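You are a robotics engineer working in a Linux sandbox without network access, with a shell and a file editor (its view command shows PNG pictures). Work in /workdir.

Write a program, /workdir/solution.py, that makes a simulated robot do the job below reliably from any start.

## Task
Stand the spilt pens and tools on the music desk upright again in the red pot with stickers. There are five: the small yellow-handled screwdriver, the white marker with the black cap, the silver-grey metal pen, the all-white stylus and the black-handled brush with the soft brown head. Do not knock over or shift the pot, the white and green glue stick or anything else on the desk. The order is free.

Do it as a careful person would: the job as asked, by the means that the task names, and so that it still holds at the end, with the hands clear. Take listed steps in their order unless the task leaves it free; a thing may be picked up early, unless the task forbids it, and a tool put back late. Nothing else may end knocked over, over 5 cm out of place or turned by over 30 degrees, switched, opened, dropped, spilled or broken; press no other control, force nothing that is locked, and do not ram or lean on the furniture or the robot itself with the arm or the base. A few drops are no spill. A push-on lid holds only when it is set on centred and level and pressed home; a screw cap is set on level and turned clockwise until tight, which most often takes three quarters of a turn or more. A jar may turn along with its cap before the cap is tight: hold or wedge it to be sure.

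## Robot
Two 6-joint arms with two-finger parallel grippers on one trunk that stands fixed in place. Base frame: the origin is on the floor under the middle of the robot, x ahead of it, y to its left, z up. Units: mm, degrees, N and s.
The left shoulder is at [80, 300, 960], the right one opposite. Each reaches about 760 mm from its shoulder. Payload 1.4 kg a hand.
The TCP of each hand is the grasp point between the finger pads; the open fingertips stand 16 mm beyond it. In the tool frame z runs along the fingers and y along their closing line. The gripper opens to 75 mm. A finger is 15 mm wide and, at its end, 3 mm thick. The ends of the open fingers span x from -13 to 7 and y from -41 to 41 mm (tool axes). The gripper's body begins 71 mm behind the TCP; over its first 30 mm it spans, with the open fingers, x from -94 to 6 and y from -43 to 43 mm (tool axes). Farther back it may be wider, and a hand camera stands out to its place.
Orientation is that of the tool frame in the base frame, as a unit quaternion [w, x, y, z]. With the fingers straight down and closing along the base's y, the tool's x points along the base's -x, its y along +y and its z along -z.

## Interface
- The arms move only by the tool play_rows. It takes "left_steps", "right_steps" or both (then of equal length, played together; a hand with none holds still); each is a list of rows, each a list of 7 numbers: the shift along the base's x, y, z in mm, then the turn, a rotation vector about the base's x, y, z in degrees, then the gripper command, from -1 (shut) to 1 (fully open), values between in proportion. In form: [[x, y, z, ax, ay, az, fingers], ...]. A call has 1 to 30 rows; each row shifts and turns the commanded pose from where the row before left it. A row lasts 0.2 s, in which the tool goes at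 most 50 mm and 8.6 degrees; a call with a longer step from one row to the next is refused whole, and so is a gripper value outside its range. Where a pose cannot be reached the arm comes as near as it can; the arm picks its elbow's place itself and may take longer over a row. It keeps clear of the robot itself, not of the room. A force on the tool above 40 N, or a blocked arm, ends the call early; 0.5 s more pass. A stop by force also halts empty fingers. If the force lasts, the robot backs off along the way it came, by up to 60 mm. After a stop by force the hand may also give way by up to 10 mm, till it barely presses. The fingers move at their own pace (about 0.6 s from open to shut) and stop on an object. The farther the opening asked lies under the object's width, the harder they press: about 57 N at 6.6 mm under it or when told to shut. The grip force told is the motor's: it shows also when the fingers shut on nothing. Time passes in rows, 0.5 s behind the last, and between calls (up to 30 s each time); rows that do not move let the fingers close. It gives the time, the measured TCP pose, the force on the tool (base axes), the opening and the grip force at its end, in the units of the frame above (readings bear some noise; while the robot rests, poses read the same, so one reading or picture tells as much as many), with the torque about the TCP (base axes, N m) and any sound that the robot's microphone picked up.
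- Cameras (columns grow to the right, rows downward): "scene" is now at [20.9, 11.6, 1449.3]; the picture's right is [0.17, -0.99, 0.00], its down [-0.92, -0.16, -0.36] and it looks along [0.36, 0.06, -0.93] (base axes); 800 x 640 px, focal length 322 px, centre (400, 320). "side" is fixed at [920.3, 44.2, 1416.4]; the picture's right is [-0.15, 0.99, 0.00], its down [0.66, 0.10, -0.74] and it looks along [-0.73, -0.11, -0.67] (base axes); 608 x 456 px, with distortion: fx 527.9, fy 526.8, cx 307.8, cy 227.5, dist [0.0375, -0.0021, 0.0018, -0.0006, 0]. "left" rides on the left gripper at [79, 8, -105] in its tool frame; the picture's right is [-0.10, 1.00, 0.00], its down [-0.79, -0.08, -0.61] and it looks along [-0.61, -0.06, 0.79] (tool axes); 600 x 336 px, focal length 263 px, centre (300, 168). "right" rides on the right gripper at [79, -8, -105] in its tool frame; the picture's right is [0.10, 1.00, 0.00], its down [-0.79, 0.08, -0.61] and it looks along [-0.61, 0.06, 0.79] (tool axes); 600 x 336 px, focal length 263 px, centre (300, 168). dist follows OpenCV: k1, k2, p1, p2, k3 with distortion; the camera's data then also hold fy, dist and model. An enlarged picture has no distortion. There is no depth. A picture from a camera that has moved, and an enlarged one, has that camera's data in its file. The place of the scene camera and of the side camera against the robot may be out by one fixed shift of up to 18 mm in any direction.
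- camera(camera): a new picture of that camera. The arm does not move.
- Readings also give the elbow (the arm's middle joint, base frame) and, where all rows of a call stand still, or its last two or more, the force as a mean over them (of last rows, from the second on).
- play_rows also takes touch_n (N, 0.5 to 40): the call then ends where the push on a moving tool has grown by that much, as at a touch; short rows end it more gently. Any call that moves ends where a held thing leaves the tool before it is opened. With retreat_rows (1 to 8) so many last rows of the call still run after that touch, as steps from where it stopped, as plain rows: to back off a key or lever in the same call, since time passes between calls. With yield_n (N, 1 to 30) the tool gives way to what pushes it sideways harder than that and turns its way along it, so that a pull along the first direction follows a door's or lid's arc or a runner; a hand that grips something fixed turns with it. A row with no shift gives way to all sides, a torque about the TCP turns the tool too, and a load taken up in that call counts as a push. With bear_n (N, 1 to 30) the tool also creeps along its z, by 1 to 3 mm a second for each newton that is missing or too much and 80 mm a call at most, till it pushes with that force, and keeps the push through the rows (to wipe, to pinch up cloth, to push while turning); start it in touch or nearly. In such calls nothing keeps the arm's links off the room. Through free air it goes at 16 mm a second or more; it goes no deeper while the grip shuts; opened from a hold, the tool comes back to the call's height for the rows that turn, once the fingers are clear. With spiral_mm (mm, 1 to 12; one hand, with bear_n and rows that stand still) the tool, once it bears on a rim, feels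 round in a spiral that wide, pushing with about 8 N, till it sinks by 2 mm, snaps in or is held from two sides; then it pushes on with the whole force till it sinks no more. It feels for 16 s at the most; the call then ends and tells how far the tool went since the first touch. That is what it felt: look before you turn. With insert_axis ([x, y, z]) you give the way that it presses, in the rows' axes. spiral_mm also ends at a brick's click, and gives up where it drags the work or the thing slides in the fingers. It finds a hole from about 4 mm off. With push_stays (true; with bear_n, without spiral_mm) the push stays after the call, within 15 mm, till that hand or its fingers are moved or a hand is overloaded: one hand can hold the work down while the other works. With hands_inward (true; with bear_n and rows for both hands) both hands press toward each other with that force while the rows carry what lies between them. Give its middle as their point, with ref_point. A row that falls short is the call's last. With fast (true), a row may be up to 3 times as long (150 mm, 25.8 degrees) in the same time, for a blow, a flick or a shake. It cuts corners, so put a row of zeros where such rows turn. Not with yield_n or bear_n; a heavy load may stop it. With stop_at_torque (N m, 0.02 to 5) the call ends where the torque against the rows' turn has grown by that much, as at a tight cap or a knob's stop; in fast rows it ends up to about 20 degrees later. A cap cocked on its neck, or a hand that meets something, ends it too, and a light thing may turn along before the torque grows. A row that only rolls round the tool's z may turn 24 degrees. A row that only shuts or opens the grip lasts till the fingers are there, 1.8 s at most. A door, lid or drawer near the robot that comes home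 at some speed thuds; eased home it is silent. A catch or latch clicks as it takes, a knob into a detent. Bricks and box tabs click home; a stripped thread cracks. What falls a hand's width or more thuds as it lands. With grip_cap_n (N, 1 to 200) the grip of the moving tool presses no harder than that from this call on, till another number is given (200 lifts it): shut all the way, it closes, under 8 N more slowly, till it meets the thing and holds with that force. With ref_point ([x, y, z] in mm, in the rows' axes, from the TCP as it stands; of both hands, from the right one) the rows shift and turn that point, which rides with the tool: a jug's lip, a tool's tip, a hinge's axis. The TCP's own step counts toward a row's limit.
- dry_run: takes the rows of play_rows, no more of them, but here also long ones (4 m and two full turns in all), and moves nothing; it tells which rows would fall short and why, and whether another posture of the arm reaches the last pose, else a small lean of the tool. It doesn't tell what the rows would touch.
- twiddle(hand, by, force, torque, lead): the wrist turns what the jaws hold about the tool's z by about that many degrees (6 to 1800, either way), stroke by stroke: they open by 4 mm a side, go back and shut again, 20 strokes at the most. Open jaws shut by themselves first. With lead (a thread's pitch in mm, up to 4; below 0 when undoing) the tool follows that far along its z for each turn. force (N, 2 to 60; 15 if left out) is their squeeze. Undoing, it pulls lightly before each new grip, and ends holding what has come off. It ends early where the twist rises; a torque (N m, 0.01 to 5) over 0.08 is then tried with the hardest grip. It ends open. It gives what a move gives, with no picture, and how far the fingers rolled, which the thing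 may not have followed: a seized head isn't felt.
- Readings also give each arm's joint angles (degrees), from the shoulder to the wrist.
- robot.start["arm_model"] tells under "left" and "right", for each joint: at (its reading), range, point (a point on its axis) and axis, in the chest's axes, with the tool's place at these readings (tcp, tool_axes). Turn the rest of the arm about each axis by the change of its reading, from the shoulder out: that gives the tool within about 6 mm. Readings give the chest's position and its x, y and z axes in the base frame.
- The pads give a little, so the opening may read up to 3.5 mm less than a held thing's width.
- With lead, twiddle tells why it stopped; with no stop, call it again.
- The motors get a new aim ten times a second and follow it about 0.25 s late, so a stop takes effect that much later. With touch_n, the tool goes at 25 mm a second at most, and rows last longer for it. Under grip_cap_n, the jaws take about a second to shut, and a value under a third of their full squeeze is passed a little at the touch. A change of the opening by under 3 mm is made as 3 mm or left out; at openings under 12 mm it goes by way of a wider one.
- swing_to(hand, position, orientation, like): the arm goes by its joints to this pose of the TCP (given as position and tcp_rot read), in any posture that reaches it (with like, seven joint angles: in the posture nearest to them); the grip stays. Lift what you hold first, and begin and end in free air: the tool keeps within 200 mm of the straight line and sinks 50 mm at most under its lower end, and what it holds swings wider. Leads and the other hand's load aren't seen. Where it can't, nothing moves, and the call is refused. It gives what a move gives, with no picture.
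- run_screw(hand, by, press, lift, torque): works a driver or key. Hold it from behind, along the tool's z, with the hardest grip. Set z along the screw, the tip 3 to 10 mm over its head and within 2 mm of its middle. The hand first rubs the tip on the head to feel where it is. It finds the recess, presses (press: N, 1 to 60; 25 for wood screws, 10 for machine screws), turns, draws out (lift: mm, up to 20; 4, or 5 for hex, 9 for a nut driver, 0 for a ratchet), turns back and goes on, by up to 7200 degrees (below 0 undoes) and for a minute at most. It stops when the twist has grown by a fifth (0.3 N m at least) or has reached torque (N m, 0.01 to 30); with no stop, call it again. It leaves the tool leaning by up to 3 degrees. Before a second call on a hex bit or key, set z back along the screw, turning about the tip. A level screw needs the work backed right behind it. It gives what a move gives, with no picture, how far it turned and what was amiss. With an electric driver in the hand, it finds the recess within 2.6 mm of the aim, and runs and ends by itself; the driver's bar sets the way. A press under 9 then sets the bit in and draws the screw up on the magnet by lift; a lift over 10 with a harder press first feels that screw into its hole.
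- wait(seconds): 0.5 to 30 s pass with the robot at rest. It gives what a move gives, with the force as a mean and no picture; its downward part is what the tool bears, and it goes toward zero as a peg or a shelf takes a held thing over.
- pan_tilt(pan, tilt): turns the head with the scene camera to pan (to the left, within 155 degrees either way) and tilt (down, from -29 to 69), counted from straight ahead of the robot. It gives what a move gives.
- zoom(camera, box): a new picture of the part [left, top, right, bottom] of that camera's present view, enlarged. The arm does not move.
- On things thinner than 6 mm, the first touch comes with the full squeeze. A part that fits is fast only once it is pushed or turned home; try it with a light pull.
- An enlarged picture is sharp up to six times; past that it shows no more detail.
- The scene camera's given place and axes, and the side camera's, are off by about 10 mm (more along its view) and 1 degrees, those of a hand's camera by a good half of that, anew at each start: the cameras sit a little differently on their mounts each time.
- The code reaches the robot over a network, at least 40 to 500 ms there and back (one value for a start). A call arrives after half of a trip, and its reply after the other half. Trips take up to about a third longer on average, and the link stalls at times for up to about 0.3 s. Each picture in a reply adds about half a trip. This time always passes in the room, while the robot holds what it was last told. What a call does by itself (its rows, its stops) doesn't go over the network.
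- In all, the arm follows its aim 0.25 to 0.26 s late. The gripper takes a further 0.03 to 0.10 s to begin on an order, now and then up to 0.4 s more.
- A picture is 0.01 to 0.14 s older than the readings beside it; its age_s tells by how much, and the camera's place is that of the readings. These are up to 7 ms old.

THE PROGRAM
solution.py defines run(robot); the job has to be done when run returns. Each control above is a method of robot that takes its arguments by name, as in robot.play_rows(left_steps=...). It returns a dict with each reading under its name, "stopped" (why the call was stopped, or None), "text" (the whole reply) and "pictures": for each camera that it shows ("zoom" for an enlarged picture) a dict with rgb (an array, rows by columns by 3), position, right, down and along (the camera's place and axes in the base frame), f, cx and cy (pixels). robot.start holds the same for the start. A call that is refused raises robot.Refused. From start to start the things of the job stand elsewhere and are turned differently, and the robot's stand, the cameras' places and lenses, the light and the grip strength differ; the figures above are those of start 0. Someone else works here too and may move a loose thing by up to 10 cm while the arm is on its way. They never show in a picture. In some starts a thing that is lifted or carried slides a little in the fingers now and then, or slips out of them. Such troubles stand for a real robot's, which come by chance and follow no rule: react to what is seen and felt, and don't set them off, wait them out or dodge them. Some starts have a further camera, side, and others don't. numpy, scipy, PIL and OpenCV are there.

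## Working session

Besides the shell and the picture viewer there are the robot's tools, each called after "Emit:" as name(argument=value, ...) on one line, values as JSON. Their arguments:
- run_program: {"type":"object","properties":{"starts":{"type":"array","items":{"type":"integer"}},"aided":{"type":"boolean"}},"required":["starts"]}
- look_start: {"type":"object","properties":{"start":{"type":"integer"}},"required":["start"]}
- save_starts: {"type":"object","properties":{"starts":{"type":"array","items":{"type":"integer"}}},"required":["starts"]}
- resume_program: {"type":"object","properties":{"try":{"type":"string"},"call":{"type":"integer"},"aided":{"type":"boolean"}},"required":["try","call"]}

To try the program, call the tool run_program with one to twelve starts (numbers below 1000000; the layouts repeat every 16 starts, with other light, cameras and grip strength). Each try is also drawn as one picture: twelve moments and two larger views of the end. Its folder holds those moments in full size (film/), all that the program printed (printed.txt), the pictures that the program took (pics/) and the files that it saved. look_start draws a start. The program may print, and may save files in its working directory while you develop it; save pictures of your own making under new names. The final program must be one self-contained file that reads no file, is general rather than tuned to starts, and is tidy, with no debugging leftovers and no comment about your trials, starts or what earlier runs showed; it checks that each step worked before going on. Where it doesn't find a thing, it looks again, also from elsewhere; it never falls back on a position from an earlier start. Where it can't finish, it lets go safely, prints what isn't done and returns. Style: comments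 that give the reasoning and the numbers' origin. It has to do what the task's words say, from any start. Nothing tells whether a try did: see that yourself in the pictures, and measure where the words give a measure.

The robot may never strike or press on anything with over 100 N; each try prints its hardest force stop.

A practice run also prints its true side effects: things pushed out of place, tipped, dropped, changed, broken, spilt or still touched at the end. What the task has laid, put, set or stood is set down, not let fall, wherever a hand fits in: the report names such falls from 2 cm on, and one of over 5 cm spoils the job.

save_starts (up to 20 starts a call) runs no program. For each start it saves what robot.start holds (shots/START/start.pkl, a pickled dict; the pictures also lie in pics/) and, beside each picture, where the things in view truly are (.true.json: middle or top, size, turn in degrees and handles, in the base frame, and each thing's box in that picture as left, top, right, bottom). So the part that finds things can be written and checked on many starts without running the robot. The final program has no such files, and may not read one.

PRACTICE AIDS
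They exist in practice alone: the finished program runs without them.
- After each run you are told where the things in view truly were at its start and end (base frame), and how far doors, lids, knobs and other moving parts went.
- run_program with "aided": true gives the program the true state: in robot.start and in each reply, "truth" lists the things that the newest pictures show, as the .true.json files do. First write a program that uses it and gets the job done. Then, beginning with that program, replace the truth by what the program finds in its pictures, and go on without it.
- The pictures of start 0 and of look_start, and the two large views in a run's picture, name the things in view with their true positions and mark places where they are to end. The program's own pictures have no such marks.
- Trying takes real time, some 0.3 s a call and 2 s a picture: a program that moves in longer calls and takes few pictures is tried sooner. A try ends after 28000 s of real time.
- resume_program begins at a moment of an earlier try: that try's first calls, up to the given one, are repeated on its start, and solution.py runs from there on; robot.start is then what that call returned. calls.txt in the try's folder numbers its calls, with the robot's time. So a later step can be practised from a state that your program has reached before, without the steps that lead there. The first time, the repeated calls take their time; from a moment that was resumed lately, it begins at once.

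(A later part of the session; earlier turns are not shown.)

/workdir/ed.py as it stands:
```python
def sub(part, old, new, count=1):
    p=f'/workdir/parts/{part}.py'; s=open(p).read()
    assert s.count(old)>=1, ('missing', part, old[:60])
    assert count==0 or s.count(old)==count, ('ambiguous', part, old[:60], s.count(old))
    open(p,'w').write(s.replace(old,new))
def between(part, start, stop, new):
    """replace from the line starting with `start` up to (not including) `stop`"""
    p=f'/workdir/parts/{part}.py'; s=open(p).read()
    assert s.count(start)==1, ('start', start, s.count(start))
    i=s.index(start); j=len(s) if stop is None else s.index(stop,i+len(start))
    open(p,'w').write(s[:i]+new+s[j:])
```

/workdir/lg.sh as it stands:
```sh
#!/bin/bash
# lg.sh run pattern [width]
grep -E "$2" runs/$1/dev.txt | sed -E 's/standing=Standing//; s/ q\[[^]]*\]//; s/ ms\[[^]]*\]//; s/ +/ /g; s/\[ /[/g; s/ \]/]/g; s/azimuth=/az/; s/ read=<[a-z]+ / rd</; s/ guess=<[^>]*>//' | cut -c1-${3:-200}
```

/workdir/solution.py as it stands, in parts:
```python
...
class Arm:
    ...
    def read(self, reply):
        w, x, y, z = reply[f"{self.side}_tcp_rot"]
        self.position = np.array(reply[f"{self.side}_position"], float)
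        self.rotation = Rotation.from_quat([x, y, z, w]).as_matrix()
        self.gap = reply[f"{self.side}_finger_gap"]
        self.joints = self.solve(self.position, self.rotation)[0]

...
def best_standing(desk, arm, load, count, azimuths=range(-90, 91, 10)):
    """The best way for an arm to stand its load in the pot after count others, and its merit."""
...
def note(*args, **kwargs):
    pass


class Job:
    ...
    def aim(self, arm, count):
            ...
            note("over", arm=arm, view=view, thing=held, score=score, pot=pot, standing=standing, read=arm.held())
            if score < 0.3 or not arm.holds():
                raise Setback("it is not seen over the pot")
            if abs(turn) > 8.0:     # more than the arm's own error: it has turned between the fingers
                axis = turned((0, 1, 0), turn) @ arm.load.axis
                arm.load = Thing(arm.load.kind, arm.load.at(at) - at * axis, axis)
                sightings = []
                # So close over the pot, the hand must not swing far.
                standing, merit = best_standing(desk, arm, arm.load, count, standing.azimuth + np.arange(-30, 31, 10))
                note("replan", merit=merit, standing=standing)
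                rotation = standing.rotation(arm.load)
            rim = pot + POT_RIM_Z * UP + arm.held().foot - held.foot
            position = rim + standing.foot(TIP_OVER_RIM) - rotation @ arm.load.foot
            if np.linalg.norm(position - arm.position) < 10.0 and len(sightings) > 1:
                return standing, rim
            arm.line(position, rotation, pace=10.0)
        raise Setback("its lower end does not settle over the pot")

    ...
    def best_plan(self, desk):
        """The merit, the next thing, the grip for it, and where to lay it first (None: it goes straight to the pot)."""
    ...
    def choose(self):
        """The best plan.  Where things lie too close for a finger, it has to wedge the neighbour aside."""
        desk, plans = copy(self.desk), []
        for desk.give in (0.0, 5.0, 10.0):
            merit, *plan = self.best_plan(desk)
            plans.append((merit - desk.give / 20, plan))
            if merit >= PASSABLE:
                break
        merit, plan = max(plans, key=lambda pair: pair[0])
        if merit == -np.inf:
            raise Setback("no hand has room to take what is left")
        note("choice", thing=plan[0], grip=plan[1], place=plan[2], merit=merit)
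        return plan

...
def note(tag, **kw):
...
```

```bash
cd /workdir && for s in 212 221 223; do echo == $s; ./lg.sh 028_start$s "choice|POT|setback|!!|replan| in d" 170; done; grep -h replan runs/028*/dev.txt | cut -c1-120
```

```text
== 212
 TRUE POT 462,-98
 TRUE POT 515,-79
#16 t39 choice thing=<screw foot[232.5 -84.8 756.] b-1.0 z0.00> grip=<r f0 at116 a0 r0 p10> place=None merit=1.01
#55 t88 in d013 arm=r p[504.5 -76.8 872.] gap10.6 short=5.15 place=0 touched=False
#61 t97 choice thing=<stylu foot[231. 41. 754.5] b-1.0 z0.00> grip=<r f0 at119 a10 r-8 p10> place=None merit=1.17
#97 t148 in d023 arm=r p[502.7 -75. 883.4] gap7.3 short=5.71 place=1 touched=False
#103 t157 choice thing=<marke foot[253. 121.1 756.] b-1.6 z0.00> grip=<l f0 at123 a10 r0 p6> place=None merit=0.95
#142 t210 in d034 arm=l p[512.9 -79.4 886.] gap9.2 short=4.97 place=2 touched=False
#148 t219 choice thing=<metal foot[377.4 93.3 755.] b178.9 z0.00> grip=<l f1 at127 a10 r0 p10> place=None merit=1.21
#165 t249 replan merit=1.16 (place=3, aznp.int64(-50), lean=14.0, drop=6.0)
 TRUE POT 509,-75; screw 2,3 t33 f751; marke 12,-8 t28 f753; pen -19,16 t5 f788; stylu 4,13 t31 f751
#191 t276 in d046 arm=l p[490.3 -53.3 894.4] gap8.2 short=10.81 place=3 touched=False
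#197 t285 choice thing=<brush foot[496.3 169.5 762.] b-89.5 z0.00> grip=<l f0 at86 a-10 r0 p10> place=<brush foot[442.4 163.6 762.] b-105.0 z0.00> merit=0.84
#224 t330 choice thing=<brush foot[449.5 166.9 762.] b-106.0 z0.00> grip=<l f0 at112 a20 r0 p10> place=None merit=0.98
#261 t378 in d061 arm=l p[520.3 -79.3 878.9] gap26.4 short=5.65 place=4 touched=False
 TRUE brush 11,-19 t29 f752; POT 510,-74
== 221
 TRUE POT 583,-57
#16 t39 choice thing=<screw foot[226.8 -103. 756.] b-0.5 z0.00> grip=<r f0 at116 a10 r0 p10> place=None merit=1.15
#22 t55 setback trouble=it is no longer where it was arm=r p[344.7 -76. 795.9] gap31.9
#28 t62 choice thing=<screw foot[297. -119.9 756.] b0.3 z0.00> grip=<r f0 at116 a0 r0 p10> place=None merit=1.00
#65 t110 in d016 arm=r p[570.1 -67.1 893.2] gap10.8 short=4.81 place=0 touched=False
#71 t120 choice thing=<stylu foot[359. 19.3 754.5] b-179.7 z0.00> grip=<l f1 at119 a10 r0 p10> place=None merit=1.20
 !! play_rows stopped in row 6 (left hand): the held thing left the tool; the commanded pose is now the measured one []
#86 t146 setback trouble=the left arm stopped: stopped in row 6 (left hand): the held thing left the tool; the commanded pose is now the measured one arm=l p[344.9 23. 80
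#92 t153 choice thing=<stylu foot[227.1 17.4 754.5] b-0.3 z0.00> grip=<r f0 at119 a10 r-8 p10> place=None merit=1.17
#129 t201 in d031 arm=r p[575.6 -55. 900.5] gap7.4 short=4.66 place=1 touched=False
#135 t211 choice thing=<marke foot[245.8 96.4 756.] b0.0 z0.00> grip=<l f0 at123 a10 r0 p6> place=None merit=0.93
#173 t260 in d041 arm=l p[587. -56.1 892.9] gap9.3 short=4.80 place=2 touched=False
#179 t269 choice thing=<metal foot[218.5 71.6 755.] b0.2 z0.00> grip=<l f0 at127 a10 r0 p10> place=None merit=1.23
 TRUE POT 584,-57; screw 0,3 t33 f752; pen 7,7 t16 f784; stylu 12,17 t25 f752
#218 t320 in d051 arm=l p[590.2 -51.9 902.5] gap8.4 short=10.03 place=3 touched=False
#224 t328 choice thing=<brush foot[480.1 151.7 762.] b-87.8 z0.00> grip=<l f0 at112 a0 r-8 p6> place=None merit=0.57
#266 t381 in d062 arm=l p[586.2 -51.3 900.7] gap21.1 short=26.65 place=4 touched=True
#283 t399 in d063 arm=l p[576.9 -49.9 887.3] gap20.8 short=12.63 place=2 touched=False
== 223
 TRUE POT 453,-104
#16 t40 choice thing=<screw foot[239.8 -97. 756.] b-0.7 z0.00> grip=<l f1 at36 a10 r0 p9> place=<screw foot[472.5 136.3 756.] b-120.0 z0.00> merit=0.79
#45 t97 choice thing=<screw foot[456.9 122.4 756.] b-115.8 z0.00> grip=<l f0 at116 a10 r-8 p10> place=None merit=0.96
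#82 t151 in d019 arm=l p[463.2 -91.3 880.8] gap10.8 short=4.87 place=0 touched=False
#88 t161 choice thing=<stylu foot[374.5 25.1 754.5] b179.8 z0.00> grip=<r f1 at119 a10 r-8 p10> place=None merit=1.17
#125 t215 in d029 arm=r p[439.1 -99.2 881.1] gap7.1 short=3.68 place=1 touched=False
#131 t224 choice thing=<marke foot[261.6 104.2 756.] b-0.7 z0.00> grip=<l f0 at123 a10 r0 p6> place=None merit=0.90
#169 t278 in d039 arm=l p[462.1 -93.7 888.4] gap9.0 short=4.73 place=2 touched=False
#175 t288 choice thing=<metal foot[385.4 79. 755.] b-179.7 z0.00> grip=<l f1 at127 a10 r0 p10> place=None merit=1.20
#181 t303 setback trouble=it is no longer where it was arm=l p[348.7 83.6 796.7] gap29.1
#187 t311 choice thing=<metal foot[260.6 30. 755.] b3.4 z0.00> grip=<l f0 at127 a10 r0 p10> place=None merit=1.20
#224 t364 in d052 arm=l p[464.9 -84.6 897.1] gap8.4 short=4.85 place=3 touched=False
#230 t373 choice thing=<brush foot[319.2 -7.4 762.] b-6.2 z0.00> grip=<l f0 at37 a10 r0 p9> place=<brush foot[296.4 17.6 762.] b15.0 z0.00> merit=0.82
#255 t417 choice thing=<brush foot[295.3 12.9 762.] b18.9 z0.00> grip=<l f0 at112 a20 r0 p10> place=None merit=0.97
#275 t448 replan merit=0.97 (place=4, aznp.int64(-20), lean=14.0, drop=6.0)
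 TRUE brush 10,-4 t-1 f764; POT 457,-102; screw 1,0 t34 f752; marke 14,-17 t22 f754; pen 15,17 t28 f754; stylu 6,10 t33 f752
#300 t476 in d071 arm=l p[474.7 -109.5 881.] gap20.8 short=11.20 place=4 touched=False
 TRUE brush 4,-7 t5 f749; POT 460,-101; screw 1,0 t33 f751; marke 13,-17 t22 f753; pen 14,17 t26 f753; stylu 6,10 t32 f751
#165 t249 replan  merit=1.16 standing=Standing(place=3, azimuth=np.int64(-50), lean=14.0, drop=6.0)
#124 t198 replan  merit=1.09 standing=Standing(place=2, azimuth=np.int64(-40), lean=14.0, drop=6.0)
#126 t201 replan  merit=1.20 standing=Standing(place=2, azimuth=np.int64(-40), lean=14.0, drop=6.0)
#255 t408 replan  merit=0.98 standing=Standing(place=4, azimuth=np.int64(-50), lean=9.0, drop=6.0)
#275 t448 replan  merit=0.97 standing=Standing(place=4, azimuth=np.int64(-20), lean=14.0, drop=6.0)
```

```bash
cd /workdir && cat > e43.py <<'EOF'
exec(open('ed.py').read())
sub('e_job','''                standing, merit = best_standing(desk, arm, arm.load, count, standing.azimuth + np.arange(-30, 31, 10))
                note("replan", merit=merit, standing=standing)
''','''                standing = best_standing(desk, arm, arm.load, count, standing.azimuth + np.arange(-30, 31, 10))[0]
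''')
sub('e_job','''        desk, plans = copy(self.desk), []
        for desk.give in (0.0, 5.0, 10.0):
            merit, *plan = self.best_plan(desk)
            plans.append((merit - desk.give / 20, plan))
''','''        desk, plans = copy(self.desk), []
        for give in (0.0, 5.0, 10.0):
            desk.give = give
            merit, *plan = self.best_plan(desk)
            plans.append((merit - give / 20, plan))
''')
EOF
python3 e43.py && python3 final.py && python3 -m py_compile solution.py && cp solution.py final_v2.py
```

```text
lines 1584 long []
```

Emit:
run_program(starts=[224,225,226,227,228,229,230,231,232,233,234,235])

```text
start 224: the program ran to its end; ended at 392 s after 235 calls; force stops 0; side effects: none; picture: runs/029_start224/film.png
truly, at the start (base frame, mm): make-up brush middle [492.0, 58.0, 766.0], turned 150.0 degrees; pen pot middle [535.0, -97.0, 805.0], turned -162.0 degrees; small screwdriver middle [295.0, -90.0, 756.0], turned -90.0 degrees; fine marker middle [320.0, 110.0, 756.0], turned -90.0 degrees; steel pen middle [297.0, 85.0, 755.0], turned -90.0 degrees; stylus middle [293.0, 33.0, 754.0], turned -90.0 degrees; mouse main button middle [394.0, 285.0, 776.0], slid to -0.0 (shut 0.0, open 1.0); keypad minus key middle [402.0, 324.0, 777.0], slid to -0.0 (shut 0.0, open 4.0); keypad plus key middle [373.0, 324.0, 777.0], slid to -0.0 (shut 0.0, open 4.0); mouse wheel middle [398.0, 269.0, 776.0], turned to -0.0 degrees (shut 0.0, open 360.0); keypad star key middle [402.0, 343.0, 777.0], slid to -0.0 (shut 0.0, open 4.0); keypad nine key middle [383.0, 343.0, 777.0], slid to -0.0 (shut 0.0, open 4.0); mouse menu button middle [402.0, 253.0, 776.0], slid to -0.0 (shut 0.0, open 1.0); keypad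 six key middle [364.0, 343.0, 777.0], slid to -0.0 (shut 0.0, open 4.0); keypad slash key middle [402.0, 361.0, 777.0], slid to -0.0 (shut 0.0, open 4.0); keypad eight key middle [383.0, 362.0, 777.0], slid to -0.0 (shut 0.0, open 4.0)
truly, at the end (base frame, mm): make-up brush middle [540.0, -115.0, 837.0], turned 10.0 degrees; pen pot middle [536.0, -97.0, 805.0], turned -163.0 degrees; small screwdriver middle [537.0, -94.0, 810.0], turned -53.0 degrees; fine marker middle [547.0, -75.0, 821.0], turned -150.0 degrees; steel pen middle [544.0, -105.0, 819.0], turned -117.0 degrees; stylus middle [545.0, -85.0, 814.0], turned -90.0 degrees; mouse main button middle [394.0, 285.0, 776.0], slid to -0.0 (shut 0.0, open 1.0); keypad minus key middle [402.0, 324.0, 777.0], slid to -0.0 (shut 0.0, open 4.0); keypad plus key middle [373.0, 324.0, 777.0], slid to -0.0 (shut 0.0, open 4.0); mouse wheel middle [398.0, 269.0, 776.0], turned to -0.0 degrees (shut 0.0, open 360.0); keypad star key middle [402.0, 343.0, 777.0], slid to -0.0 (shut 0.0, open 4.0); keypad nine key middle [383.0, 343.0, 777.0], slid to -0.0 (shut 0.0, open 4.0); mouse menu button middle [402.0, 253.0, 776.0], slid to -0.0 (shut 0.0, open 1.0); keypad six key middle [364.0, 343.0, 777.0], slid to -0.0 (shut 0.0, open 4.0); keypad slash key middle [402.0, 361.0, 777.0], slid to -0.0 (shut 0.0, open 4.0); keypad eight key middle [383.0, 362.0, 777.0], slid to -0.0 (shut 0.0, open 4.0)
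truly, parts that move: mouse main button slides from 0 (shut) to 1 (open) mm: -0 at the start, -0 to -0 on the way, -0 at the end; keypad minus key slides from 0 (shut) to 4 (open) mm: -0 at the start, -0 to -0 on the way, -0 at the end; keypad plus key slides from 0 (shut) to 4 (open) mm: -0 at the start, -0 to -0 on the way, -0 at the end; mouse wheel turns from 0 (shut) to 360 (open) degrees: -0 at the start, -0 to -0 on the way, -0 at the end; keypad star key slides from 0 (shut) to 4 (open) mm: -0 at the start, -0 to -0 on the way, -0 at the end; keypad nine key slides from 0 (shut) to 4 (open) mm: -0 at the start, -0 to -0 on the way, -0 at the end; mouse menu button slides from 0 (shut) to 1 (open) mm: -0 at the start, -0 to -0 on the way, -0 at the end; keypad six key slides from 0 (shut) to 4 (open) mm: -0 at the start, -0 to -0 on the way, -0 at the end
All five stand in the pot.

start 225: the program ran to its end; ended at 614 s after 293 calls; force stops 0; side effects: none; picture: runs/029_start225/film.png
truly, at the start (base frame, mm): make-up brush middle [558.0, -35.0, 766.0], turned 132.0 degrees; pen pot middle [532.0, -144.0, 805.0], turned -148.0 degrees; small screwdriver middle [357.0, 11.0, 756.0], turned -135.0 degrees; fine marker middle [516.0, 134.0, 756.0], turned -135.0 degrees; steel pen middle [482.0, 133.0, 755.0], turned -135.0 degrees; stylus middle [442.0, 99.0, 754.0], turned -135.0 degrees; computer mouse middle [656.0, 208.0, 772.0], turned -121.0 degrees; keypad enter key middle [678.0, 275.0, 777.0], slid to -0.0 (shut 0.0, open 4.0); keypad dot key middle [685.0, 295.0, 777.0], slid to -0.0 (shut 0.0, open 4.0); glue stick cap middle [651.0, -127.0, 823.0], turned -135.0 degrees; keypad three key middle [699.0,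 282.0, 777.0], slid to -0.0 (shut 0.0, open 4.0); mouse menu button middle [675.0, 177.0, 776.0], slid to -0.0 (shut 0.0, open 1.0); glue stick middle [651.0, -127.0, 780.0], turned -135.0 degrees; mouse wheel middle [684.0, 191.0, 776.0], turned to -0.0 degrees (shut 0.0, open 360.0); keypad zero key middle [706.0, 315.0, 777.0], slid to -0.0 (shut 0.0, open 4.0); mouse main button middle [692.0, 206.0, 776.0], slid to -0.0 (shut 0.0, open 1.0)
truly, at the end (base frame, mm): make-up brush middle [536.0, -154.0, 837.0], turned 31.0 degrees; pen pot middle [531.0, -144.0, 805.0], turned -148.0 degrees; small screwdriver middle [532.0, -142.0, 810.0], turned -58.0 degrees; fine marker middle [548.0, -150.0, 821.0], turned 149.0 degrees; steel pen middle [541.0, -131.0, 821.0], turned -143.0 degrees; stylus middle [537.0, -122.0, 817.0], turned 124.0 degrees; computer mouse middle [656.0, 208.0, 772.0], turned -121.0 degrees; keypad enter key middle [678.0, 275.0, 777.0], slid to -0.0 (shut 0.0, open 4.0); keypad dot key middle [685.0, 295.0, 777.0], slid to -0.0 (shut 0.0, open 4.0); glue stick cap middle [651.0, -127.0, 823.0], turned -135.0 degrees; keypad three key middle [699.0, 282.0, 777.0], slid to -0.0 (shut 0.0, open 4.0); mouse menu button middle [675.0, 177.0, 776.0], slid to -0.0 (shut 0.0, open 1.0); glue stick middle [651.0, -127.0, 780.0], turned -135.0 degrees; mouse wheel middle [684.0, 191.0, 776.0], turned to -0.0 degrees (shut 0.0, open 360.0); keypad zero key middle [706.0, 315.0, 777.0], slid to -0.0 (shut 0.0, open 4.0); mouse main button middle [692.0, 206.0, 776.0], slid to -0.0 (shut 0.0, open 1.0)
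truly, parts that move: keypad enter key slides from 0 (shut) to 4 (open) mm: -0 at the start, -0 to -0 on the way, -0 at the end; keypad dot key slides from 0 (shut) to 4 (open) mm: -0 at the start, -0 to -0 on the way, -0 at the end; keypad three key slides from 0 (shut) to 4 (open) mm: -0 at the start, -0 to -0 on the way, -0 at the end; mouse menu button slides from 0 (shut) to 1 (open) mm: -0 at the start, -0 to -0 on the way, -0 at the end; mouse wheel turns from 0 (shut) to 360 (open) degrees: -0 at the start, -0 to -0 on the way, -0 at the end; keypad zero key slides from 0 (shut) to 4 (open) mm: -0 at the start, -0 to -0 on the way, -0 at the end; mouse main button slides from 0 (shut) to 1 (open) mm: -0 at the start, -0 to -0 on the way, -0 at the end; keypad plus key slides from 0 (shut) to 4 (open) mm: -0 at the start, -0 to -0 on the way, -0 at the end
All five stand in the pot.

start 226: the program ran to its end; ended at 423 s after 260 calls; force stops 0; side effects: none; picture: runs/029_start226/film.png
truly, at the start (base frame, mm): make-up brush middle [506.0, 123.0, 766.0], turned -83.0 degrees; pen pot middle [548.0, -41.0, 805.0], turned -108.0 degrees; small screwdriver middle [345.0, -40.0, 756.0], turned -90.0 degrees; fine marker middle [370.0, 160.0, 756.0], turned -90.0 degrees; steel pen middle [347.0, 135.0, 755.0], turned -90.0 degrees; stylus middle [343.0, 83.0, 754.0], turned -90.0 degrees; computer mouse middle [417.0, 311.0, 772.0], turned -76.0 degrees; mouse wheel middle [448.0, 319.0, 776.0], turned to -0.0 degrees (shut 0.0, open 360.0); mouse menu button middle [452.0, 303.0, 776.0], slid to -0.0 (shut 0.0, open 1.0); mouse main button middle [444.0, 335.0, 776.0], slid to -0.0 (shut 0.0, open 1.0); keypad enter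 key middle [385.0, 374.0, 777.0], slid to -0.0 (shut 0.0, open 4.0); keypad plus key middle [423.0, 374.0, 777.0], slid to -0.0 (shut 0.0, open 4.0); keypad minus key middle [452.0, 374.0, 777.0], slid to -0.0 (shut 0.0, open 4.0); keypad three key middle [395.0, 393.0, 777.0], slid to -0.0 (shut 0.0, open 4.0); keypad six key middle [414.0, 393.0, 777.0], slid to -0.0 (shut 0.0, open 4.0); keypad dot key middle [376.0, 393.0, 777.0], slid to -0.0 (shut 0.0, open 4.0)
truly, at the end (base frame, mm): make-up brush middle [559.0, -51.0, 835.0], turned -13.0 degrees; pen pot middle [550.0, -42.0, 805.0], turned -107.0 degrees; small screwdriver middle [561.0, -40.0, 810.0], turned -33.0 degrees; fine marker middle [552.0, -65.0, 820.0], turned -118.0 degrees; steel pen middle [537.0, -51.0, 820.0], turned -131.0 degrees; stylus middle [539.0, -58.0, 814.0], turned -140.0 degrees; computer mouse middle [417.0, 311.0, 772.0], turned -76.0 degrees; mouse wheel middle [448.0, 319.0, 776.0], turned to -0.0 degrees (shut 0.0, open 360.0); mouse menu button middle [452.0, 303.0, 776.0], slid to -0.0 (shut 0.0, open 1.0); mouse main button middle [444.0, 335.0, 776.0], slid to -0.0 (shut 0.0, open 1.0); keypad enter key middle [385.0, 374.0, 777.0], slid to -0.0 (shut 0.0, open 4.0); keypad plus key middle [423.0, 374.0, 777.0], slid to -0.0 (shut 0.0, open 4.0); keypad minus key middle [452.0, 374.0, 777.0], slid to -0.0 (shut 0.0, open 4.0); keypad three key middle [395.0, 393.0, 777.0], slid to -0.0 (shut 0.0, open 4.0); keypad six key middle [414.0, 393.0, 777.0], slid to -0.0 (shut 0.0, open 4.0); keypad dot key middle [376.0, 393.0, 777.0], slid to -0.0 (shut 0.0, open 4.0)
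truly, parts that move: mouse wheel turns from 0 (shut) to 360 (open) degrees: -0 at the start, -0 to -0 on the way, -0 at the end; mouse menu button slides from 0 (shut) to 1 (open) mm: -0 at the start, -0 to -0 on the way, -0 at the end; mouse main button slides from 0 (shut) to 1 (open) mm: -0 at the start, -0 to -0 on the way, -0 at the end; keypad enter key slides from 0 (shut) to 4 (open) mm: -0 at the start, -0 to -0 on the way, -0 at the end; keypad plus key slides from 0 (shut) to 4 (open) mm: -0 at the start, -0 to -0 on the way, -0 at the end; keypad minus key slides from 0 (shut) to 4 (open) mm: -0 at the start, -0 to -0 on the way, -0 at the end; keypad three key slides from 0 (shut) to 4 (open) mm: -0 at the start, -0 to -0 on the way, -0 at the end; keypad six key slides from 0 (shut) to 4 (open) mm: -0 at the start, -0 to -0 on the way, -0 at the end
All five stand in the pot.

start 227: the program ran to its end; ended at 512 s after 301 calls; force stops 0; side effects: none; picture: runs/029_start227/film.png
truly, at the start (base frame, mm): make-up brush middle [491.0, 29.0, 766.0], turned -169.0 degrees; pen pot middle [381.0, -112.0, 805.0], turned 158.0 degrees; small screwdriver middle [245.0, -140.0, 756.0], turned -90.0 degrees; fine marker middle [270.0, 60.0, 756.0], turned -90.0 degrees; steel pen middle [247.0, 35.0, 755.0], turned -90.0 degrees; stylus middle [243.0, -17.0, 754.0], turned -90.0 degrees; keypad slash key middle [352.0, 311.0, 777.0], slid to -0.0 (shut 0.0, open 4.0); keypad star key middle [352.0, 293.0, 777.0], slid to -0.0 (shut 0.0, open 4.0); keypad number-lock key middle [352.0, 330.0, 777.0], slid to -0.0 (shut 0.0, open 4.0); keypad minus key middle [352.0, 274.0, 777.0], slid to -0.0 (shut 0.0, open 4.0);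 pause key middle [379.0, 354.0, 777.0], slid to -0.0 (shut 0.0, open 4.0); keypad eight key middle [333.0, 312.0, 777.0], slid to -0.0 (shut 0.0, open 4.0); keypad nine key middle [333.0, 293.0, 777.0], slid to -0.0 (shut 0.0, open 4.0); page-up key middle [352.0, 354.0, 777.0], slid to -0.0 (shut 0.0, open 4.0); keypad seven key middle [333.0, 331.0, 777.0], slid to -0.0 (shut 0.0, open 4.0); scroll key middle [379.0, 373.0, 777.0], slid to -0.0 (shut 0.0, open 4.0)
truly, at the end (base frame, mm): make-up brush middle [437.0, -136.0, 834.0], turned -20.0 degrees; pen pot middle [437.0, -117.0, 805.0], turned 156.0 degrees; small screwdriver middle [439.0, -117.0, 810.0], turned -109.0 degrees; fine marker middle [448.0, -134.0, 819.0], turned -121.0 degrees; steel pen middle [449.0, -98.0, 822.0], turned -69.0 degrees; stylus middle [441.0, -107.0, 812.0], turned -70.0 degrees; keypad slash key middle [352.0, 311.0, 777.0], slid to -0.0 (shut 0.0, open 4.0); keypad star key middle [352.0, 293.0, 777.0], slid to -0.0 (shut 0.0, open 4.0); keypad number-lock key middle [352.0, 330.0, 777.0], slid to -0.0 (shut 0.0, open 4.0); keypad minus key middle [352.0, 274.0, 777.0], slid to -0.0 (shut 0.0, open 4.0); pause key middle [379.0, 354.0, 777.0], slid to -0.0 (shut 0.0, open 4.0); keypad eight key middle [333.0, 312.0, 777.0], slid to -0.0 (shut 0.0, open 4.0); keypad nine key middle [333.0, 293.0, 777.0], slid to -0.0 (shut 0.0, open 4.0); page-up key middle [352.0, 354.0, 777.0], slid to -0.0 (shut 0.0, open 4.0); keypad seven key middle [333.0, 331.0, 777.0], slid to -0.0 (shut 0.0, open 4.0); scroll key middle [379.0, 373.0, 777.0], slid to -0.0 (shut 0.0, open 4.0)
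truly, parts that move: keypad slash key slides from 0 (shut) to 4 (open) mm: -0 at the start, -0 to -0 on the way, -0 at the end; keypad star key slides from 0 (shut) to 4 (open) mm: -0 at the start, -0 to -0 on the way, -0 at the end; keypad number-lock key slides from 0 (shut) to 4 (open) mm: -0 at the start, -0 to -0 on the way, -0 at the end; keypad minus key slides from 0 (shut) to 4 (open) mm: -0 at the start, -0 to -0 on the way, -0 at the end; pause key slides from 0 (shut) to 4 (open) mm: -0 at the start, -0 to -0 on the way, -0 at the end; keypad eight key slides from 0 (shut) to 4 (open) mm: -0 at the start, -0 to -0 on the way, -0 at the end; keypad nine key slides from 0 (shut) to 4 (open) mm: -0 at the start, -0 to -0 on the way, -0 at the end; page-up key slides from 0 (shut) to 4 (open) mm: -0 at the start, -0 to -0 on the way, -0 at the end
All five stand in the pot.

start 228: the program ran to its end; ended at 570 s after 295 calls; force stops 0; side effects: none; picture: runs/029_start228/film.png
truly, at the start (base frame, mm): make-up brush middle [490.0, 80.0, 766.0], turned -90.0 degrees; pen pot middle [462.0, -98.0, 805.0], turned 84.0 degrees; small screwdriver middle [295.0, -90.0, 756.0], turned -90.0 degrees; fine marker middle [320.0, 110.0, 756.0], turned -90.0 degrees; steel pen middle [297.0, 85.0, 755.0], turned -90.0 degrees; stylus middle [293.0, 33.0, 754.0], turned -90.0 degrees; mouse main button middle [394.0, 285.0, 776.0], slid to -0.0 (shut 0.0, open 1.0); keypad minus key middle [402.0, 324.0, 777.0], slid to -0.0 (shut 0.0, open 4.0); mouse wheel middle [398.0, 269.0, 776.0], turned to -0.0 degrees (shut 0.0, open 360.0); keypad plus key middle [373.0, 324.0, 777.0], slid to -0.0 (shut 0.0, open 4.0); keypad star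 key middle [402.0, 343.0, 777.0], slid to -0.0 (shut 0.0, open 4.0); keypad nine key middle [383.0, 343.0, 777.0], slid to -0.0 (shut 0.0, open 4.0); mouse menu button middle [402.0, 253.0, 776.0], slid to -0.0 (shut 0.0, open 1.0); keypad six key middle [364.0, 343.0, 777.0], slid to -0.0 (shut 0.0, open 4.0); keypad slash key middle [402.0, 361.0, 777.0], slid to -0.0 (shut 0.0, open 4.0); keypad eight key middle [383.0, 362.0, 777.0], slid to -0.0 (shut 0.0, open 4.0)
truly, at the end (base frame, mm): make-up brush middle [465.0, -105.0, 840.0], turned 17.0 degrees; pen pot middle [463.0, -99.0, 805.0], turned 85.0 degrees; small screwdriver middle [465.0, -97.0, 810.0], turned -39.0 degrees; fine marker middle [477.0, -90.0, 819.0], turned -155.0 degrees; steel pen middle [460.0, -124.0, 823.0], turned -93.0 degrees; stylus middle [477.0, -79.0, 815.0], turned -49.0 degrees; mouse main button middle [394.0, 285.0, 776.0], slid to -0.0 (shut 0.0, open 1.0); keypad minus key middle [402.0, 324.0, 777.0], slid to -0.0 (shut 0.0, open 4.0); mouse wheel middle [398.0, 269.0, 776.0], turned to -0.0 degrees (shut 0.0, open 360.0); keypad plus key middle [373.0, 324.0, 777.0], slid to -0.0 (shut 0.0, open 4.0); mouse menu button middle [402.0, 253.0, 776.0], slid to -0.0 (shut 0.0, open 1.0); keypad star key middle [402.0, 343.0, 777.0], slid to -0.0 (shut 0.0, open 4.0); keypad nine key middle [383.0, 343.0, 777.0], slid to -0.0 (shut 0.0, open 4.0); keypad six key middle [364.0, 343.0, 777.0], slid to -0.0 (shut 0.0, open 4.0); keypad slash key middle [402.0, 361.0, 777.0], slid to -0.0 (shut 0.0, open 4.0); keypad eight key middle [383.0, 362.0, 777.0], slid to -0.0 (shut 0.0, open 4.0)
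truly, parts that move: mouse main button slides from 0 (shut) to 1 (open) mm: -0 at the start, -0 to -0 on the way, -0 at the end; keypad minus key slides from 0 (shut) to 4 (open) mm: -0 at the start, -0 to -0 on the way, -0 at the end; mouse wheel turns from 0 (shut) to 360 (open) degrees: -0 at the start, -0 to -0 on the way, -0 at the end; keypad plus key slides from 0 (shut) to 4 (open) mm: -0 at the start, -0 to -0 on the way, -0 at the end; keypad star key slides from 0 (shut) to 4 (open) mm: -0 at the start, -0 to -0 on the way, -0 at the end; keypad nine key slides from 0 (shut) to 4 (open) mm: -0 at the start, -0 to -0 on the way, -0 at the end; mouse menu button slides from 0 (shut) to 1 (open) mm: -0 at the start, -0 to -0 on the way, -0 at the end; keypad six key slides from 0 (shut) to 4 (open) mm: -0 at the start, -0 to -0 on the way, -0 at the end
stylus: it is no longer where it was
All five stand in the pot.

start 229: the program ran to its end; ended at 509 s after 273 calls; force stops 0; side effects: none; picture: runs/029_start229/film.png
truly, at the start (base frame, mm): make-up brush middle [499.0, 109.0, 766.0], turned 81.0 degrees; pen pot middle [620.0, -73.0, 805.0], turned 15.0 degrees; small screwdriver middle [345.0, -90.0, 756.0], turned -90.0 degrees; fine marker middle [370.0, 110.0, 756.0], turned -90.0 degrees; steel pen middle [347.0, 85.0, 755.0], turned -90.0 degrees; stylus middle [343.0, 33.0, 754.0], turned -90.0 degrees; keypad enter key middle [385.0, 324.0, 777.0], slid to -0.0 (shut 0.0, open 4.0); keypad plus key middle [423.0, 324.0, 777.0], slid to -0.0 (shut 0.0, open 4.0); keypad three key middle [395.0, 343.0, 777.0], slid to -0.0 (shut 0.0, open 4.0); keypad six key middle [414.0, 343.0, 777.0], slid to -0.0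 (shut 0.0, open 4.0); keypad dot key middle [376.0, 343.0, 777.0], slid to -0.0 (shut 0.0, open 4.0); mouse main button middle [444.0, 285.0, 776.0], slid to -0.0 (shut 0.0, open 1.0); keypad nine key middle [433.0, 343.0, 777.0], slid to -0.0 (shut 0.0, open 4.0); keypad minus key middle [452.0, 324.0, 777.0], slid to -0.0 (shut 0.0, open 4.0); mouse wheel middle [448.0, 269.0, 776.0], turned to -0.0 degrees (shut 0.0, open 360.0); keypad two key middle [395.0, 362.0, 777.0], slid to -0.0 (shut 0.0, open 4.0)
truly, at the end (base frame, mm): make-up brush middle [621.0, -83.0, 837.0], turned 20.0 degrees; pen pot middle [619.0, -73.0, 805.0], turned 15.0 degrees; small screwdriver middle [621.0, -69.0, 810.0], turned -75.0 degrees; fine marker middle [634.0, -92.0, 820.0], turned -116.0 degrees; steel pen middle [629.0, -55.0, 821.0], turned 53.0 degrees; stylus middle [632.0, -62.0, 815.0], turned -161.0 degrees; keypad enter key middle [385.0, 324.0, 777.0], slid to -0.0 (shut 0.0, open 4.0); keypad plus key middle [423.0, 324.0, 777.0], slid to -0.0 (shut 0.0, open 4.0); keypad three key middle [395.0, 343.0, 777.0], slid to -0.0 (shut 0.0, open 4.0); keypad six key middle [414.0, 343.0, 777.0], slid to -0.0 (shut 0.0, open 4.0); keypad dot key middle [376.0, 343.0, 777.0], slid to -0.0 (shut 0.0, open 4.0); mouse main button middle [444.0, 285.0, 776.0], slid to -0.0 (shut 0.0, open 1.0); keypad nine key middle [433.0, 343.0, 777.0], slid to -0.0 (shut 0.0, open 4.0); keypad minus key middle [452.0, 324.0, 777.0], slid to -0.0 (shut 0.0, open 4.0); mouse wheel middle [448.0, 269.0, 776.0], turned to -0.0 degrees (shut 0.0, open 360.0); keypad two key middle [395.0, 362.0, 777.0], slid to -0.0 (shut 0.0, open 4.0)
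truly, parts that move: keypad enter key slides from 0 (shut) to 4 (open) mm: -0 at the start, -0 to -0 on the way, -0 at the end; keypad plus key slides from 0 (shut) to 4 (open) mm: -0 at the start, -0 to -0 on the way, -0 at the end; keypad three key slides from 0 (shut) to 4 (open) mm: -0 at the start, -0 to -0 on the way, -0 at the end; keypad six key slides from 0 (shut) to 4 (open) mm: -0 at the start, -0 to -0 on the way, -0 at the end; keypad dot key slides from 0 (shut) to 4 (open) mm: -0 at the start, -0 to -0 on the way, -0 at the end; mouse main button slides from 0 (shut) to 1 (open) mm: -0 at the start, -0 to -0 on the way, -0 at the end; keypad nine key slides from 0 (shut) to 4 (open) mm: -0 at the start, -0 to -0 on the way, -0 at the end; keypad minus key slides from 0 (shut) to 4 (open) mm: -0 at the start, -0 to -0 on the way, -0 at the end
metal pen: it is no longer where it was
All five stand in the pot.

start 230: the program ran to its end; ended at 402 s after 257 calls; force stops 0; side effects: none; picture: runs/029_start230/film.png
truly, at the start (base frame, mm): make-up brush middle [525.0, 85.0, 766.0], turned 170.0 degrees; pen pot middle [565.0, -102.0, 805.0], turned 83.0 degrees; small screwdriver middle [295.0, -90.0, 756.0], turned -90.0 degrees; fine marker middle [320.0, 110.0, 756.0], turned -90.0 degrees; steel pen middle [297.0, 85.0, 755.0], turned -90.0 degrees; stylus middle [293.0, 33.0, 754.0], turned -90.0 degrees; keypad minus key middle [402.0, 324.0, 777.0], slid to -0.0 (shut 0.0, open 4.0); mouse main button middle [394.0, 285.0, 776.0], slid to -0.0 (shut 0.0, open 1.0); keypad plus key middle [373.0, 324.0, 777.0], slid to -0.0 (shut 0.0, open 4.0); mouse wheel middle [398.0, 269.0, 776.0], turned to -0.0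 degrees (shut 0.0, open 360.0); keypad star key middle [402.0, 343.0, 777.0], slid to -0.0 (shut 0.0, open 4.0); keypad nine key middle [383.0, 343.0, 777.0], slid to -0.0 (shut 0.0, open 4.0); keypad six key middle [364.0, 343.0, 777.0], slid to -0.0 (shut 0.0, open 4.0); mouse menu button middle [402.0, 253.0, 776.0], slid to -0.0 (shut 0.0, open 1.0); keypad slash key middle [402.0, 361.0, 777.0], slid to -0.0 (shut 0.0, open 4.0); keypad eight key middle [383.0, 362.0, 777.0], slid to -0.0 (shut 0.0, open 4.0)
truly, at the end (base frame, mm): make-up brush middle [568.0, -115.0, 838.0], turned 40.0 degrees; pen pot middle [566.0, -101.0, 805.0], turned 83.0 degrees; small screwdriver middle [567.0, -97.0, 810.0], turned -126.0 degrees; fine marker middle [580.0, -107.0, 819.0], turned -128.0 degrees; steel pen middle [572.0, -84.0, 823.0], turned -134.0 degrees; stylus middle [578.0, -80.0, 816.0], turned -72.0 degrees; keypad minus key middle [402.0, 324.0, 777.0], slid to -0.0 (shut 0.0, open 4.0); mouse main button middle [394.0, 285.0, 776.0], slid to -0.0 (shut 0.0, open 1.0); keypad plus key middle [373.0, 324.0, 777.0], slid to -0.0 (shut 0.0, open 4.0); keypad star key middle [402.0, 343.0, 777.0], slid to -0.0 (shut 0.0, open 4.0); keypad nine key middle [383.0, 343.0, 777.0], slid to -0.0 (shut 0.0, open 4.0); keypad six key middle [364.0, 343.0, 777.0], slid to -0.0 (shut 0.0, open 4.0); mouse menu button middle [402.0, 253.0, 776.0], slid to -0.0 (shut 0.0, open 1.0); keypad slash key middle [402.0, 361.0, 777.0], slid to -0.0 (shut 0.0, open 4.0); keypad eight key middle [383.0, 362.0, 777.0], slid to -0.0 (shut 0.0, open 4.0); keypad enter key middle [335.0, 324.0, 777.0], slid to -0.0 (shut 0.0, open 4.0)
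truly, parts that move: keypad minus key slides from 0 (shut) to 4 (open) mm: -0 at the start, -0 to -0 on the way, -0 at the end; mouse main button slides from 0 (shut) to 1 (open) mm: -0 at the start, -0 to -0 on the way, -0 at the end; keypad plus key slides from 0 (shut) to 4 (open) mm: -0 at the start, -0 to -0 on the way, -0 at the end; mouse wheel turns from 0 (shut) to 360 (open) degrees: -0 at the start, -0 to -0 on the way, -0 at the end; keypad star key slides from 0 (shut) to 4 (open) mm: -0 at the start, -0 to -0 on the way, -0 at the end; keypad nine key slides from 0 (shut) to 4 (open) mm: -0 at the start, -0 to -0 on the way, -0 at the end; keypad six key slides from 0 (shut) to 4 (open) mm: -0 at the start, -0 to -0 on the way, -0 at the end; mouse menu button slides from 0 (shut) to 1 (open) mm: -0 at the start, -0 to -0 on the way, -0 at the end
All five stand in the pot.

start 231: the program ran to its end; ended at 388 s after 257 calls; force stops 0; side effects: none; picture: runs/029_start231/film.png
truly, at the start (base frame, mm): make-up brush middle [435.0, 101.0, 766.0], turned 91.0 degrees; pen pot middle [535.0, -67.0, 805.0], turned 22.0 degrees; small screwdriver middle [295.0, -90.0, 756.0], turned -90.0 degrees; fine marker middle [320.0, 110.0, 756.0], turned -90.0 degrees; steel pen middle [297.0, 85.0, 755.0], turned -90.0 degrees; stylus middle [293.0, 33.0, 754.0], turned -90.0 degrees; mouse main button middle [394.0, 285.0, 776.0], slid to -0.0 (shut 0.0, open 1.0); keypad minus key middle [402.0, 324.0, 777.0], slid to -0.0 (shut 0.0, open 4.0); keypad plus key middle [373.0, 324.0, 777.0], slid to -0.0 (shut 0.0, open 4.0); mouse wheel middle [398.0, 269.0, 776.0], turned to -0.0 degrees (shut 0.0, open 360.0); keypad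 star key middle [402.0, 343.0, 777.0], slid to -0.0 (shut 0.0, open 4.0); keypad nine key middle [383.0, 343.0, 777.0], slid to -0.0 (shut 0.0, open 4.0); mouse menu button middle [402.0, 253.0, 776.0], slid to -0.0 (shut 0.0, open 1.0); keypad six key middle [364.0, 343.0, 777.0], slid to -0.0 (shut 0.0, open 4.0); keypad slash key middle [402.0, 361.0, 777.0], slid to -0.0 (shut 0.0, open 4.0); keypad eight key middle [383.0, 362.0, 777.0], slid to -0.0 (shut 0.0, open 4.0)
truly, at the end (base frame, mm): make-up brush middle [543.0, -87.0, 836.0], turned 5.0 degrees; pen pot middle [536.0, -67.0, 805.0], turned 21.0 degrees; small screwdriver middle [537.0, -67.0, 810.0], turned -116.0 degrees; fine marker middle [549.0, -75.0, 819.0], turned -162.0 degrees; steel pen middle [548.0, -41.0, 824.0], turned -155.0 degrees; stylus middle [537.0, -57.0, 812.0], turned -76.0 degrees; mouse main button middle [394.0, 285.0, 776.0], slid to -0.0 (shut 0.0, open 1.0); keypad minus key middle [402.0, 324.0, 777.0], slid to -0.0 (shut 0.0, open 4.0); mouse wheel middle [398.0, 269.0, 776.0], turned to -0.0 degrees (shut 0.0, open 360.0); keypad plus key middle [373.0, 324.0, 777.0], slid to -0.0 (shut 0.0, open 4.0); keypad star key middle [402.0, 343.0, 777.0], slid to -0.0 (shut 0.0, open 4.0); keypad nine key middle [383.0, 343.0, 777.0], slid to -0.0 (shut 0.0, open 4.0); mouse menu button middle [402.0, 253.0, 776.0], slid to -0.0 (shut 0.0, open 1.0); keypad six key middle [364.0, 343.0, 777.0], slid to -0.0 (shut 0.0, open 4.0); keypad slash key middle [402.0, 361.0, 777.0], slid to -0.0 (shut 0.0, open 4.0); keypad eight key middle [383.0, 362.0, 777.0], slid to -0.0 (shut 0.0, open 4.0)
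truly, parts that move: mouse main button slides from 0 (shut) to 1 (open) mm: -0 at the start, -0 to -0 on the way, -0 at the end; keypad minus key slides from 0 (shut) to 4 (open) mm: -0 at the start, -0 to -0 on the way, -0 at the end; keypad plus key slides from 0 (shut) to 4 (open) mm: -0 at the start, -0 to -0 on the way, -0 at the end; mouse wheel turns from 0 (shut) to 360 (open) degrees: -0 at the start, -0 to -0 on the way, -0 at the end; keypad star key slides from 0 (shut) to 4 (open) mm: -0 at the start, -0 to -0 on the way, -0 at the end; keypad nine key slides from 0 (shut) to 4 (open) mm: -0 at the start, -0 to -0 on the way, -0 at the end; mouse menu button slides from 0 (shut) to 1 (open) mm: -0 at the start, -0 to -0 on the way, -0 at the end; keypad six key slides from 0 (shut) to 4 (open) mm: -0 at the start, -0 to -0 on the way, -0 at the end
All five stand in the pot.

start 232: the program ran to its end; ended at 435 s after 256 calls; force stops 0; side effects: none; picture: runs/029_start232/film.png
truly, at the start (base frame, mm): make-up brush middle [432.0, -28.0, 766.0], turned -98.0 degrees; pen pot middle [534.0, -64.0, 805.0], turned 2.0 degrees; small screwdriver middle [295.0, -90.0, 756.0], turned -90.0 degrees; fine marker middle [320.0, 110.0, 756.0], turned -90.0 degrees; steel pen middle [297.0, 85.0, 755.0], turned -90.0 degrees; stylus middle [293.0, 33.0, 754.0], turned -90.0 degrees; mouse main button middle [394.0, 285.0, 776.0], slid to -0.0 (shut 0.0, open 1.0); keypad minus key middle [402.0, 324.0, 777.0], slid to -0.0 (shut 0.0, open 4.0); mouse wheel middle [398.0, 269.0, 776.0], turned to -0.0 degrees (shut 0.0, open 360.0); keypad plus key middle [373.0, 324.0, 777.0], slid to -0.0 (shut 0.0, open 4.0); keypad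 star key middle [402.0, 343.0, 777.0], slid to -0.0 (shut 0.0, open 4.0); keypad nine key middle [383.0, 343.0, 777.0], slid to -0.0 (shut 0.0, open 4.0); mouse menu button middle [402.0, 253.0, 776.0], slid to -0.0 (shut 0.0, open 1.0); keypad six key middle [364.0, 343.0, 777.0], slid to -0.0 (shut 0.0, open 4.0); keypad slash key middle [402.0, 361.0, 777.0], slid to -0.0 (shut 0.0, open 4.0); keypad eight key middle [383.0, 362.0, 777.0], slid to -0.0 (shut 0.0, open 4.0)
truly, at the end (base frame, mm): make-up brush middle [547.0, -80.0, 837.0], turned 17.0 degrees; pen pot middle [543.0, -62.0, 805.0], turned -3.0 degrees; small screwdriver middle [544.0, -55.0, 810.0], turned -147.0 degrees; fine marker middle [552.0, -66.0, 818.0], turned -127.0 degrees; steel pen middle [551.0, -38.0, 823.0], turned -146.0 degrees; stylus middle [557.0, -41.0, 816.0], turned -153.0 degrees; mouse main button middle [394.0, 285.0, 776.0], slid to -0.0 (shut 0.0, open 1.0); mouse wheel middle [398.0, 269.0, 776.0], turned to -0.0 degrees (shut 0.0, open 360.0); keypad minus key middle [402.0, 324.0, 777.0], slid to -0.0 (shut 0.0, open 4.0); keypad plus key middle [373.0, 324.0, 777.0], slid to -0.0 (shut 0.0, open 4.0); mouse menu button middle [402.0, 253.0, 776.0], slid to -0.0 (shut 0.0, open 1.0); keypad star key middle [402.0, 343.0, 777.0], slid to -0.0 (shut 0.0, open 4.0); keypad nine key middle [383.0, 343.0, 777.0], slid to -0.0 (shut 0.0, open 4.0); keypad six key middle [364.0, 343.0, 777.0], slid to -0.0 (shut 0.0, open 4.0); keypad slash key middle [402.0, 361.0, 777.0], slid to -0.0 (shut 0.0, open 4.0); keypad enter key middle [335.0, 324.0, 777.0], slid to -0.0 (shut 0.0, open 4.0)
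truly, parts that move: mouse main button slides from 0 (shut) to 1 (open) mm: -0 at the start, -0 to -0 on the way, -0 at the end; keypad minus key slides from 0 (shut) to 4 (open) mm: -0 at the start, -0 to -0 on the way, -0 at the end; mouse wheel turns from 0 (shut) to 360 (open) degrees: -0 at the start, -0 to -0 on the way, -0 at the end; keypad plus key slides from 0 (shut) to 4 (open) mm: -0 at the start, -0 to -0 on the way, -0 at the end; keypad star key slides from 0 (shut) to 4 (open) mm: -0 at the start, -0 to -0 on the way, -0 at the end; keypad nine key slides from 0 (shut) to 4 (open) mm: -0 at the start, -0 to -0 on the way, -0 at the end; mouse menu button slides from 0 (shut) to 1 (open) mm: -0 at the start, -0 to -0 on the way, -0 at the end; keypad six key slides from 0 (shut) to 4 (open) mm: -0 at the start, -0 to -0 on the way, -0 at the end
All five stand in the pot.

start 233: the program ran to its end; ended at 407 s after 262 calls; force stops 0; side effects: none; picture: runs/029_start233/film.png
truly, at the start (base frame, mm): make-up brush middle [487.0, 105.0, 766.0], turned 151.0 degrees; pen pot middle [482.0, -48.0, 805.0], turned -75.0 degrees; small screwdriver middle [295.0, -40.0, 756.0], turned -90.0 degrees; fine marker middle [320.0, 160.0, 756.0], turned -90.0 degrees; steel pen middle [297.0, 135.0, 755.0], turned -90.0 degrees; stylus middle [293.0, 83.0, 754.0], turned -90.0 degrees; mouse menu button middle [402.0, 303.0, 776.0], slid to -0.0 (shut 0.0, open 1.0); mouse wheel middle [398.0, 319.0, 776.0], turned to -0.0 degrees (shut 0.0, open 360.0); mouse main button middle [394.0, 335.0, 776.0], slid to -0.0 (shut 0.0, open 1.0); computer mouse middle [367.0, 311.0, 772.0], turned -76.0 degrees; keypad minus key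 middle [402.0, 374.0, 777.0], slid to -0.0 (shut 0.0, open 4.0); keypad plus key middle [373.0, 374.0, 777.0], slid to -0.0 (shut 0.0, open 4.0); keypad star key middle [402.0, 393.0, 777.0], slid to -0.0 (shut 0.0, open 4.0); keypad nine key middle [383.0, 393.0, 777.0], slid to -0.0 (shut 0.0, open 4.0); keypad enter key middle [335.0, 374.0, 777.0], slid to -0.0 (shut 0.0, open 4.0); keypad six key middle [364.0, 393.0, 777.0], slid to -0.0 (shut 0.0, open 4.0)
truly, at the end (base frame, mm): make-up brush middle [490.0, -64.0, 837.0], turned 27.0 degrees; pen pot middle [484.0, -48.0, 805.0], turned -76.0 degrees; small screwdriver middle [485.0, -44.0, 810.0], turned -52.0 degrees; fine marker middle [499.0, -35.0, 820.0], turned -133.0 degrees; steel pen middle [501.0, -56.0, 823.0], turned -123.0 degrees; stylus middle [491.0, -26.0, 815.0], turned -174.0 degrees; mouse menu button middle [402.0, 303.0, 776.0], slid to -0.0 (shut 0.0, open 1.0); mouse wheel middle [398.0, 319.0, 776.0], turned to -0.0 degrees (shut 0.0, open 360.0); mouse main button middle [394.0, 335.0, 776.0], slid to -0.0 (shut 0.0, open 1.0); computer mouse middle [367.0, 311.0, 772.0], turned -76.0 degrees; keypad minus key middle [402.0, 374.0, 777.0], slid to -0.0 (shut 0.0, open 4.0); keypad plus key middle [373.0, 374.0, 777.0], slid to -0.0 (shut 0.0, open 4.0); keypad star key middle [402.0, 393.0, 777.0], slid to -0.0 (shut 0.0, open 4.0); keypad nine key middle [383.0, 393.0, 777.0], slid to -0.0 (shut 0.0, open 4.0); keypad enter key middle [335.0, 374.0, 777.0], slid to -0.0 (shut 0.0, open 4.0); keypad six key middle [364.0, 393.0, 777.0], slid to -0.0 (shut 0.0, open 4.0)
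truly, parts that move: mouse menu button slides from 0 (shut) to 1 (open) mm: -0 at the start, -0 to -0 on the way, -0 at the end; mouse wheel turns from 0 (shut) to 360 (open) degrees: -0 at the start, -0 to -0 on the way, -0 at the end; mouse main button slides from 0 (shut) to 1 (open) mm: -0 at the start, -0 to -0 on the way, -0 at the end; keypad minus key slides from 0 (shut) to 4 (open) mm: -0 at the start, -0 to -0 on the way, -0 at the end; keypad plus key slides from 0 (shut) to 4 (open) mm: -0 at the start, -0 to -0 on the way, -0 at the end; keypad star key slides from 0 (shut) to 4 (open) mm: -0 at the start, -0 to -0 on the way, -0 at the end; keypad nine key slides from 0 (shut) to 4 (open) mm: -0 at the start, -0 to -0 on the way, -0 at the end; keypad enter key slides from 0 (shut) to 4 (open) mm: -0 at the start, -0 to -0 on the way, -0 at the end
All five stand in the pot.

start 234: the program ran to its end; ended at 665 s after 321 calls; force stops 0; side effects: none; picture: runs/029_start234/film.png
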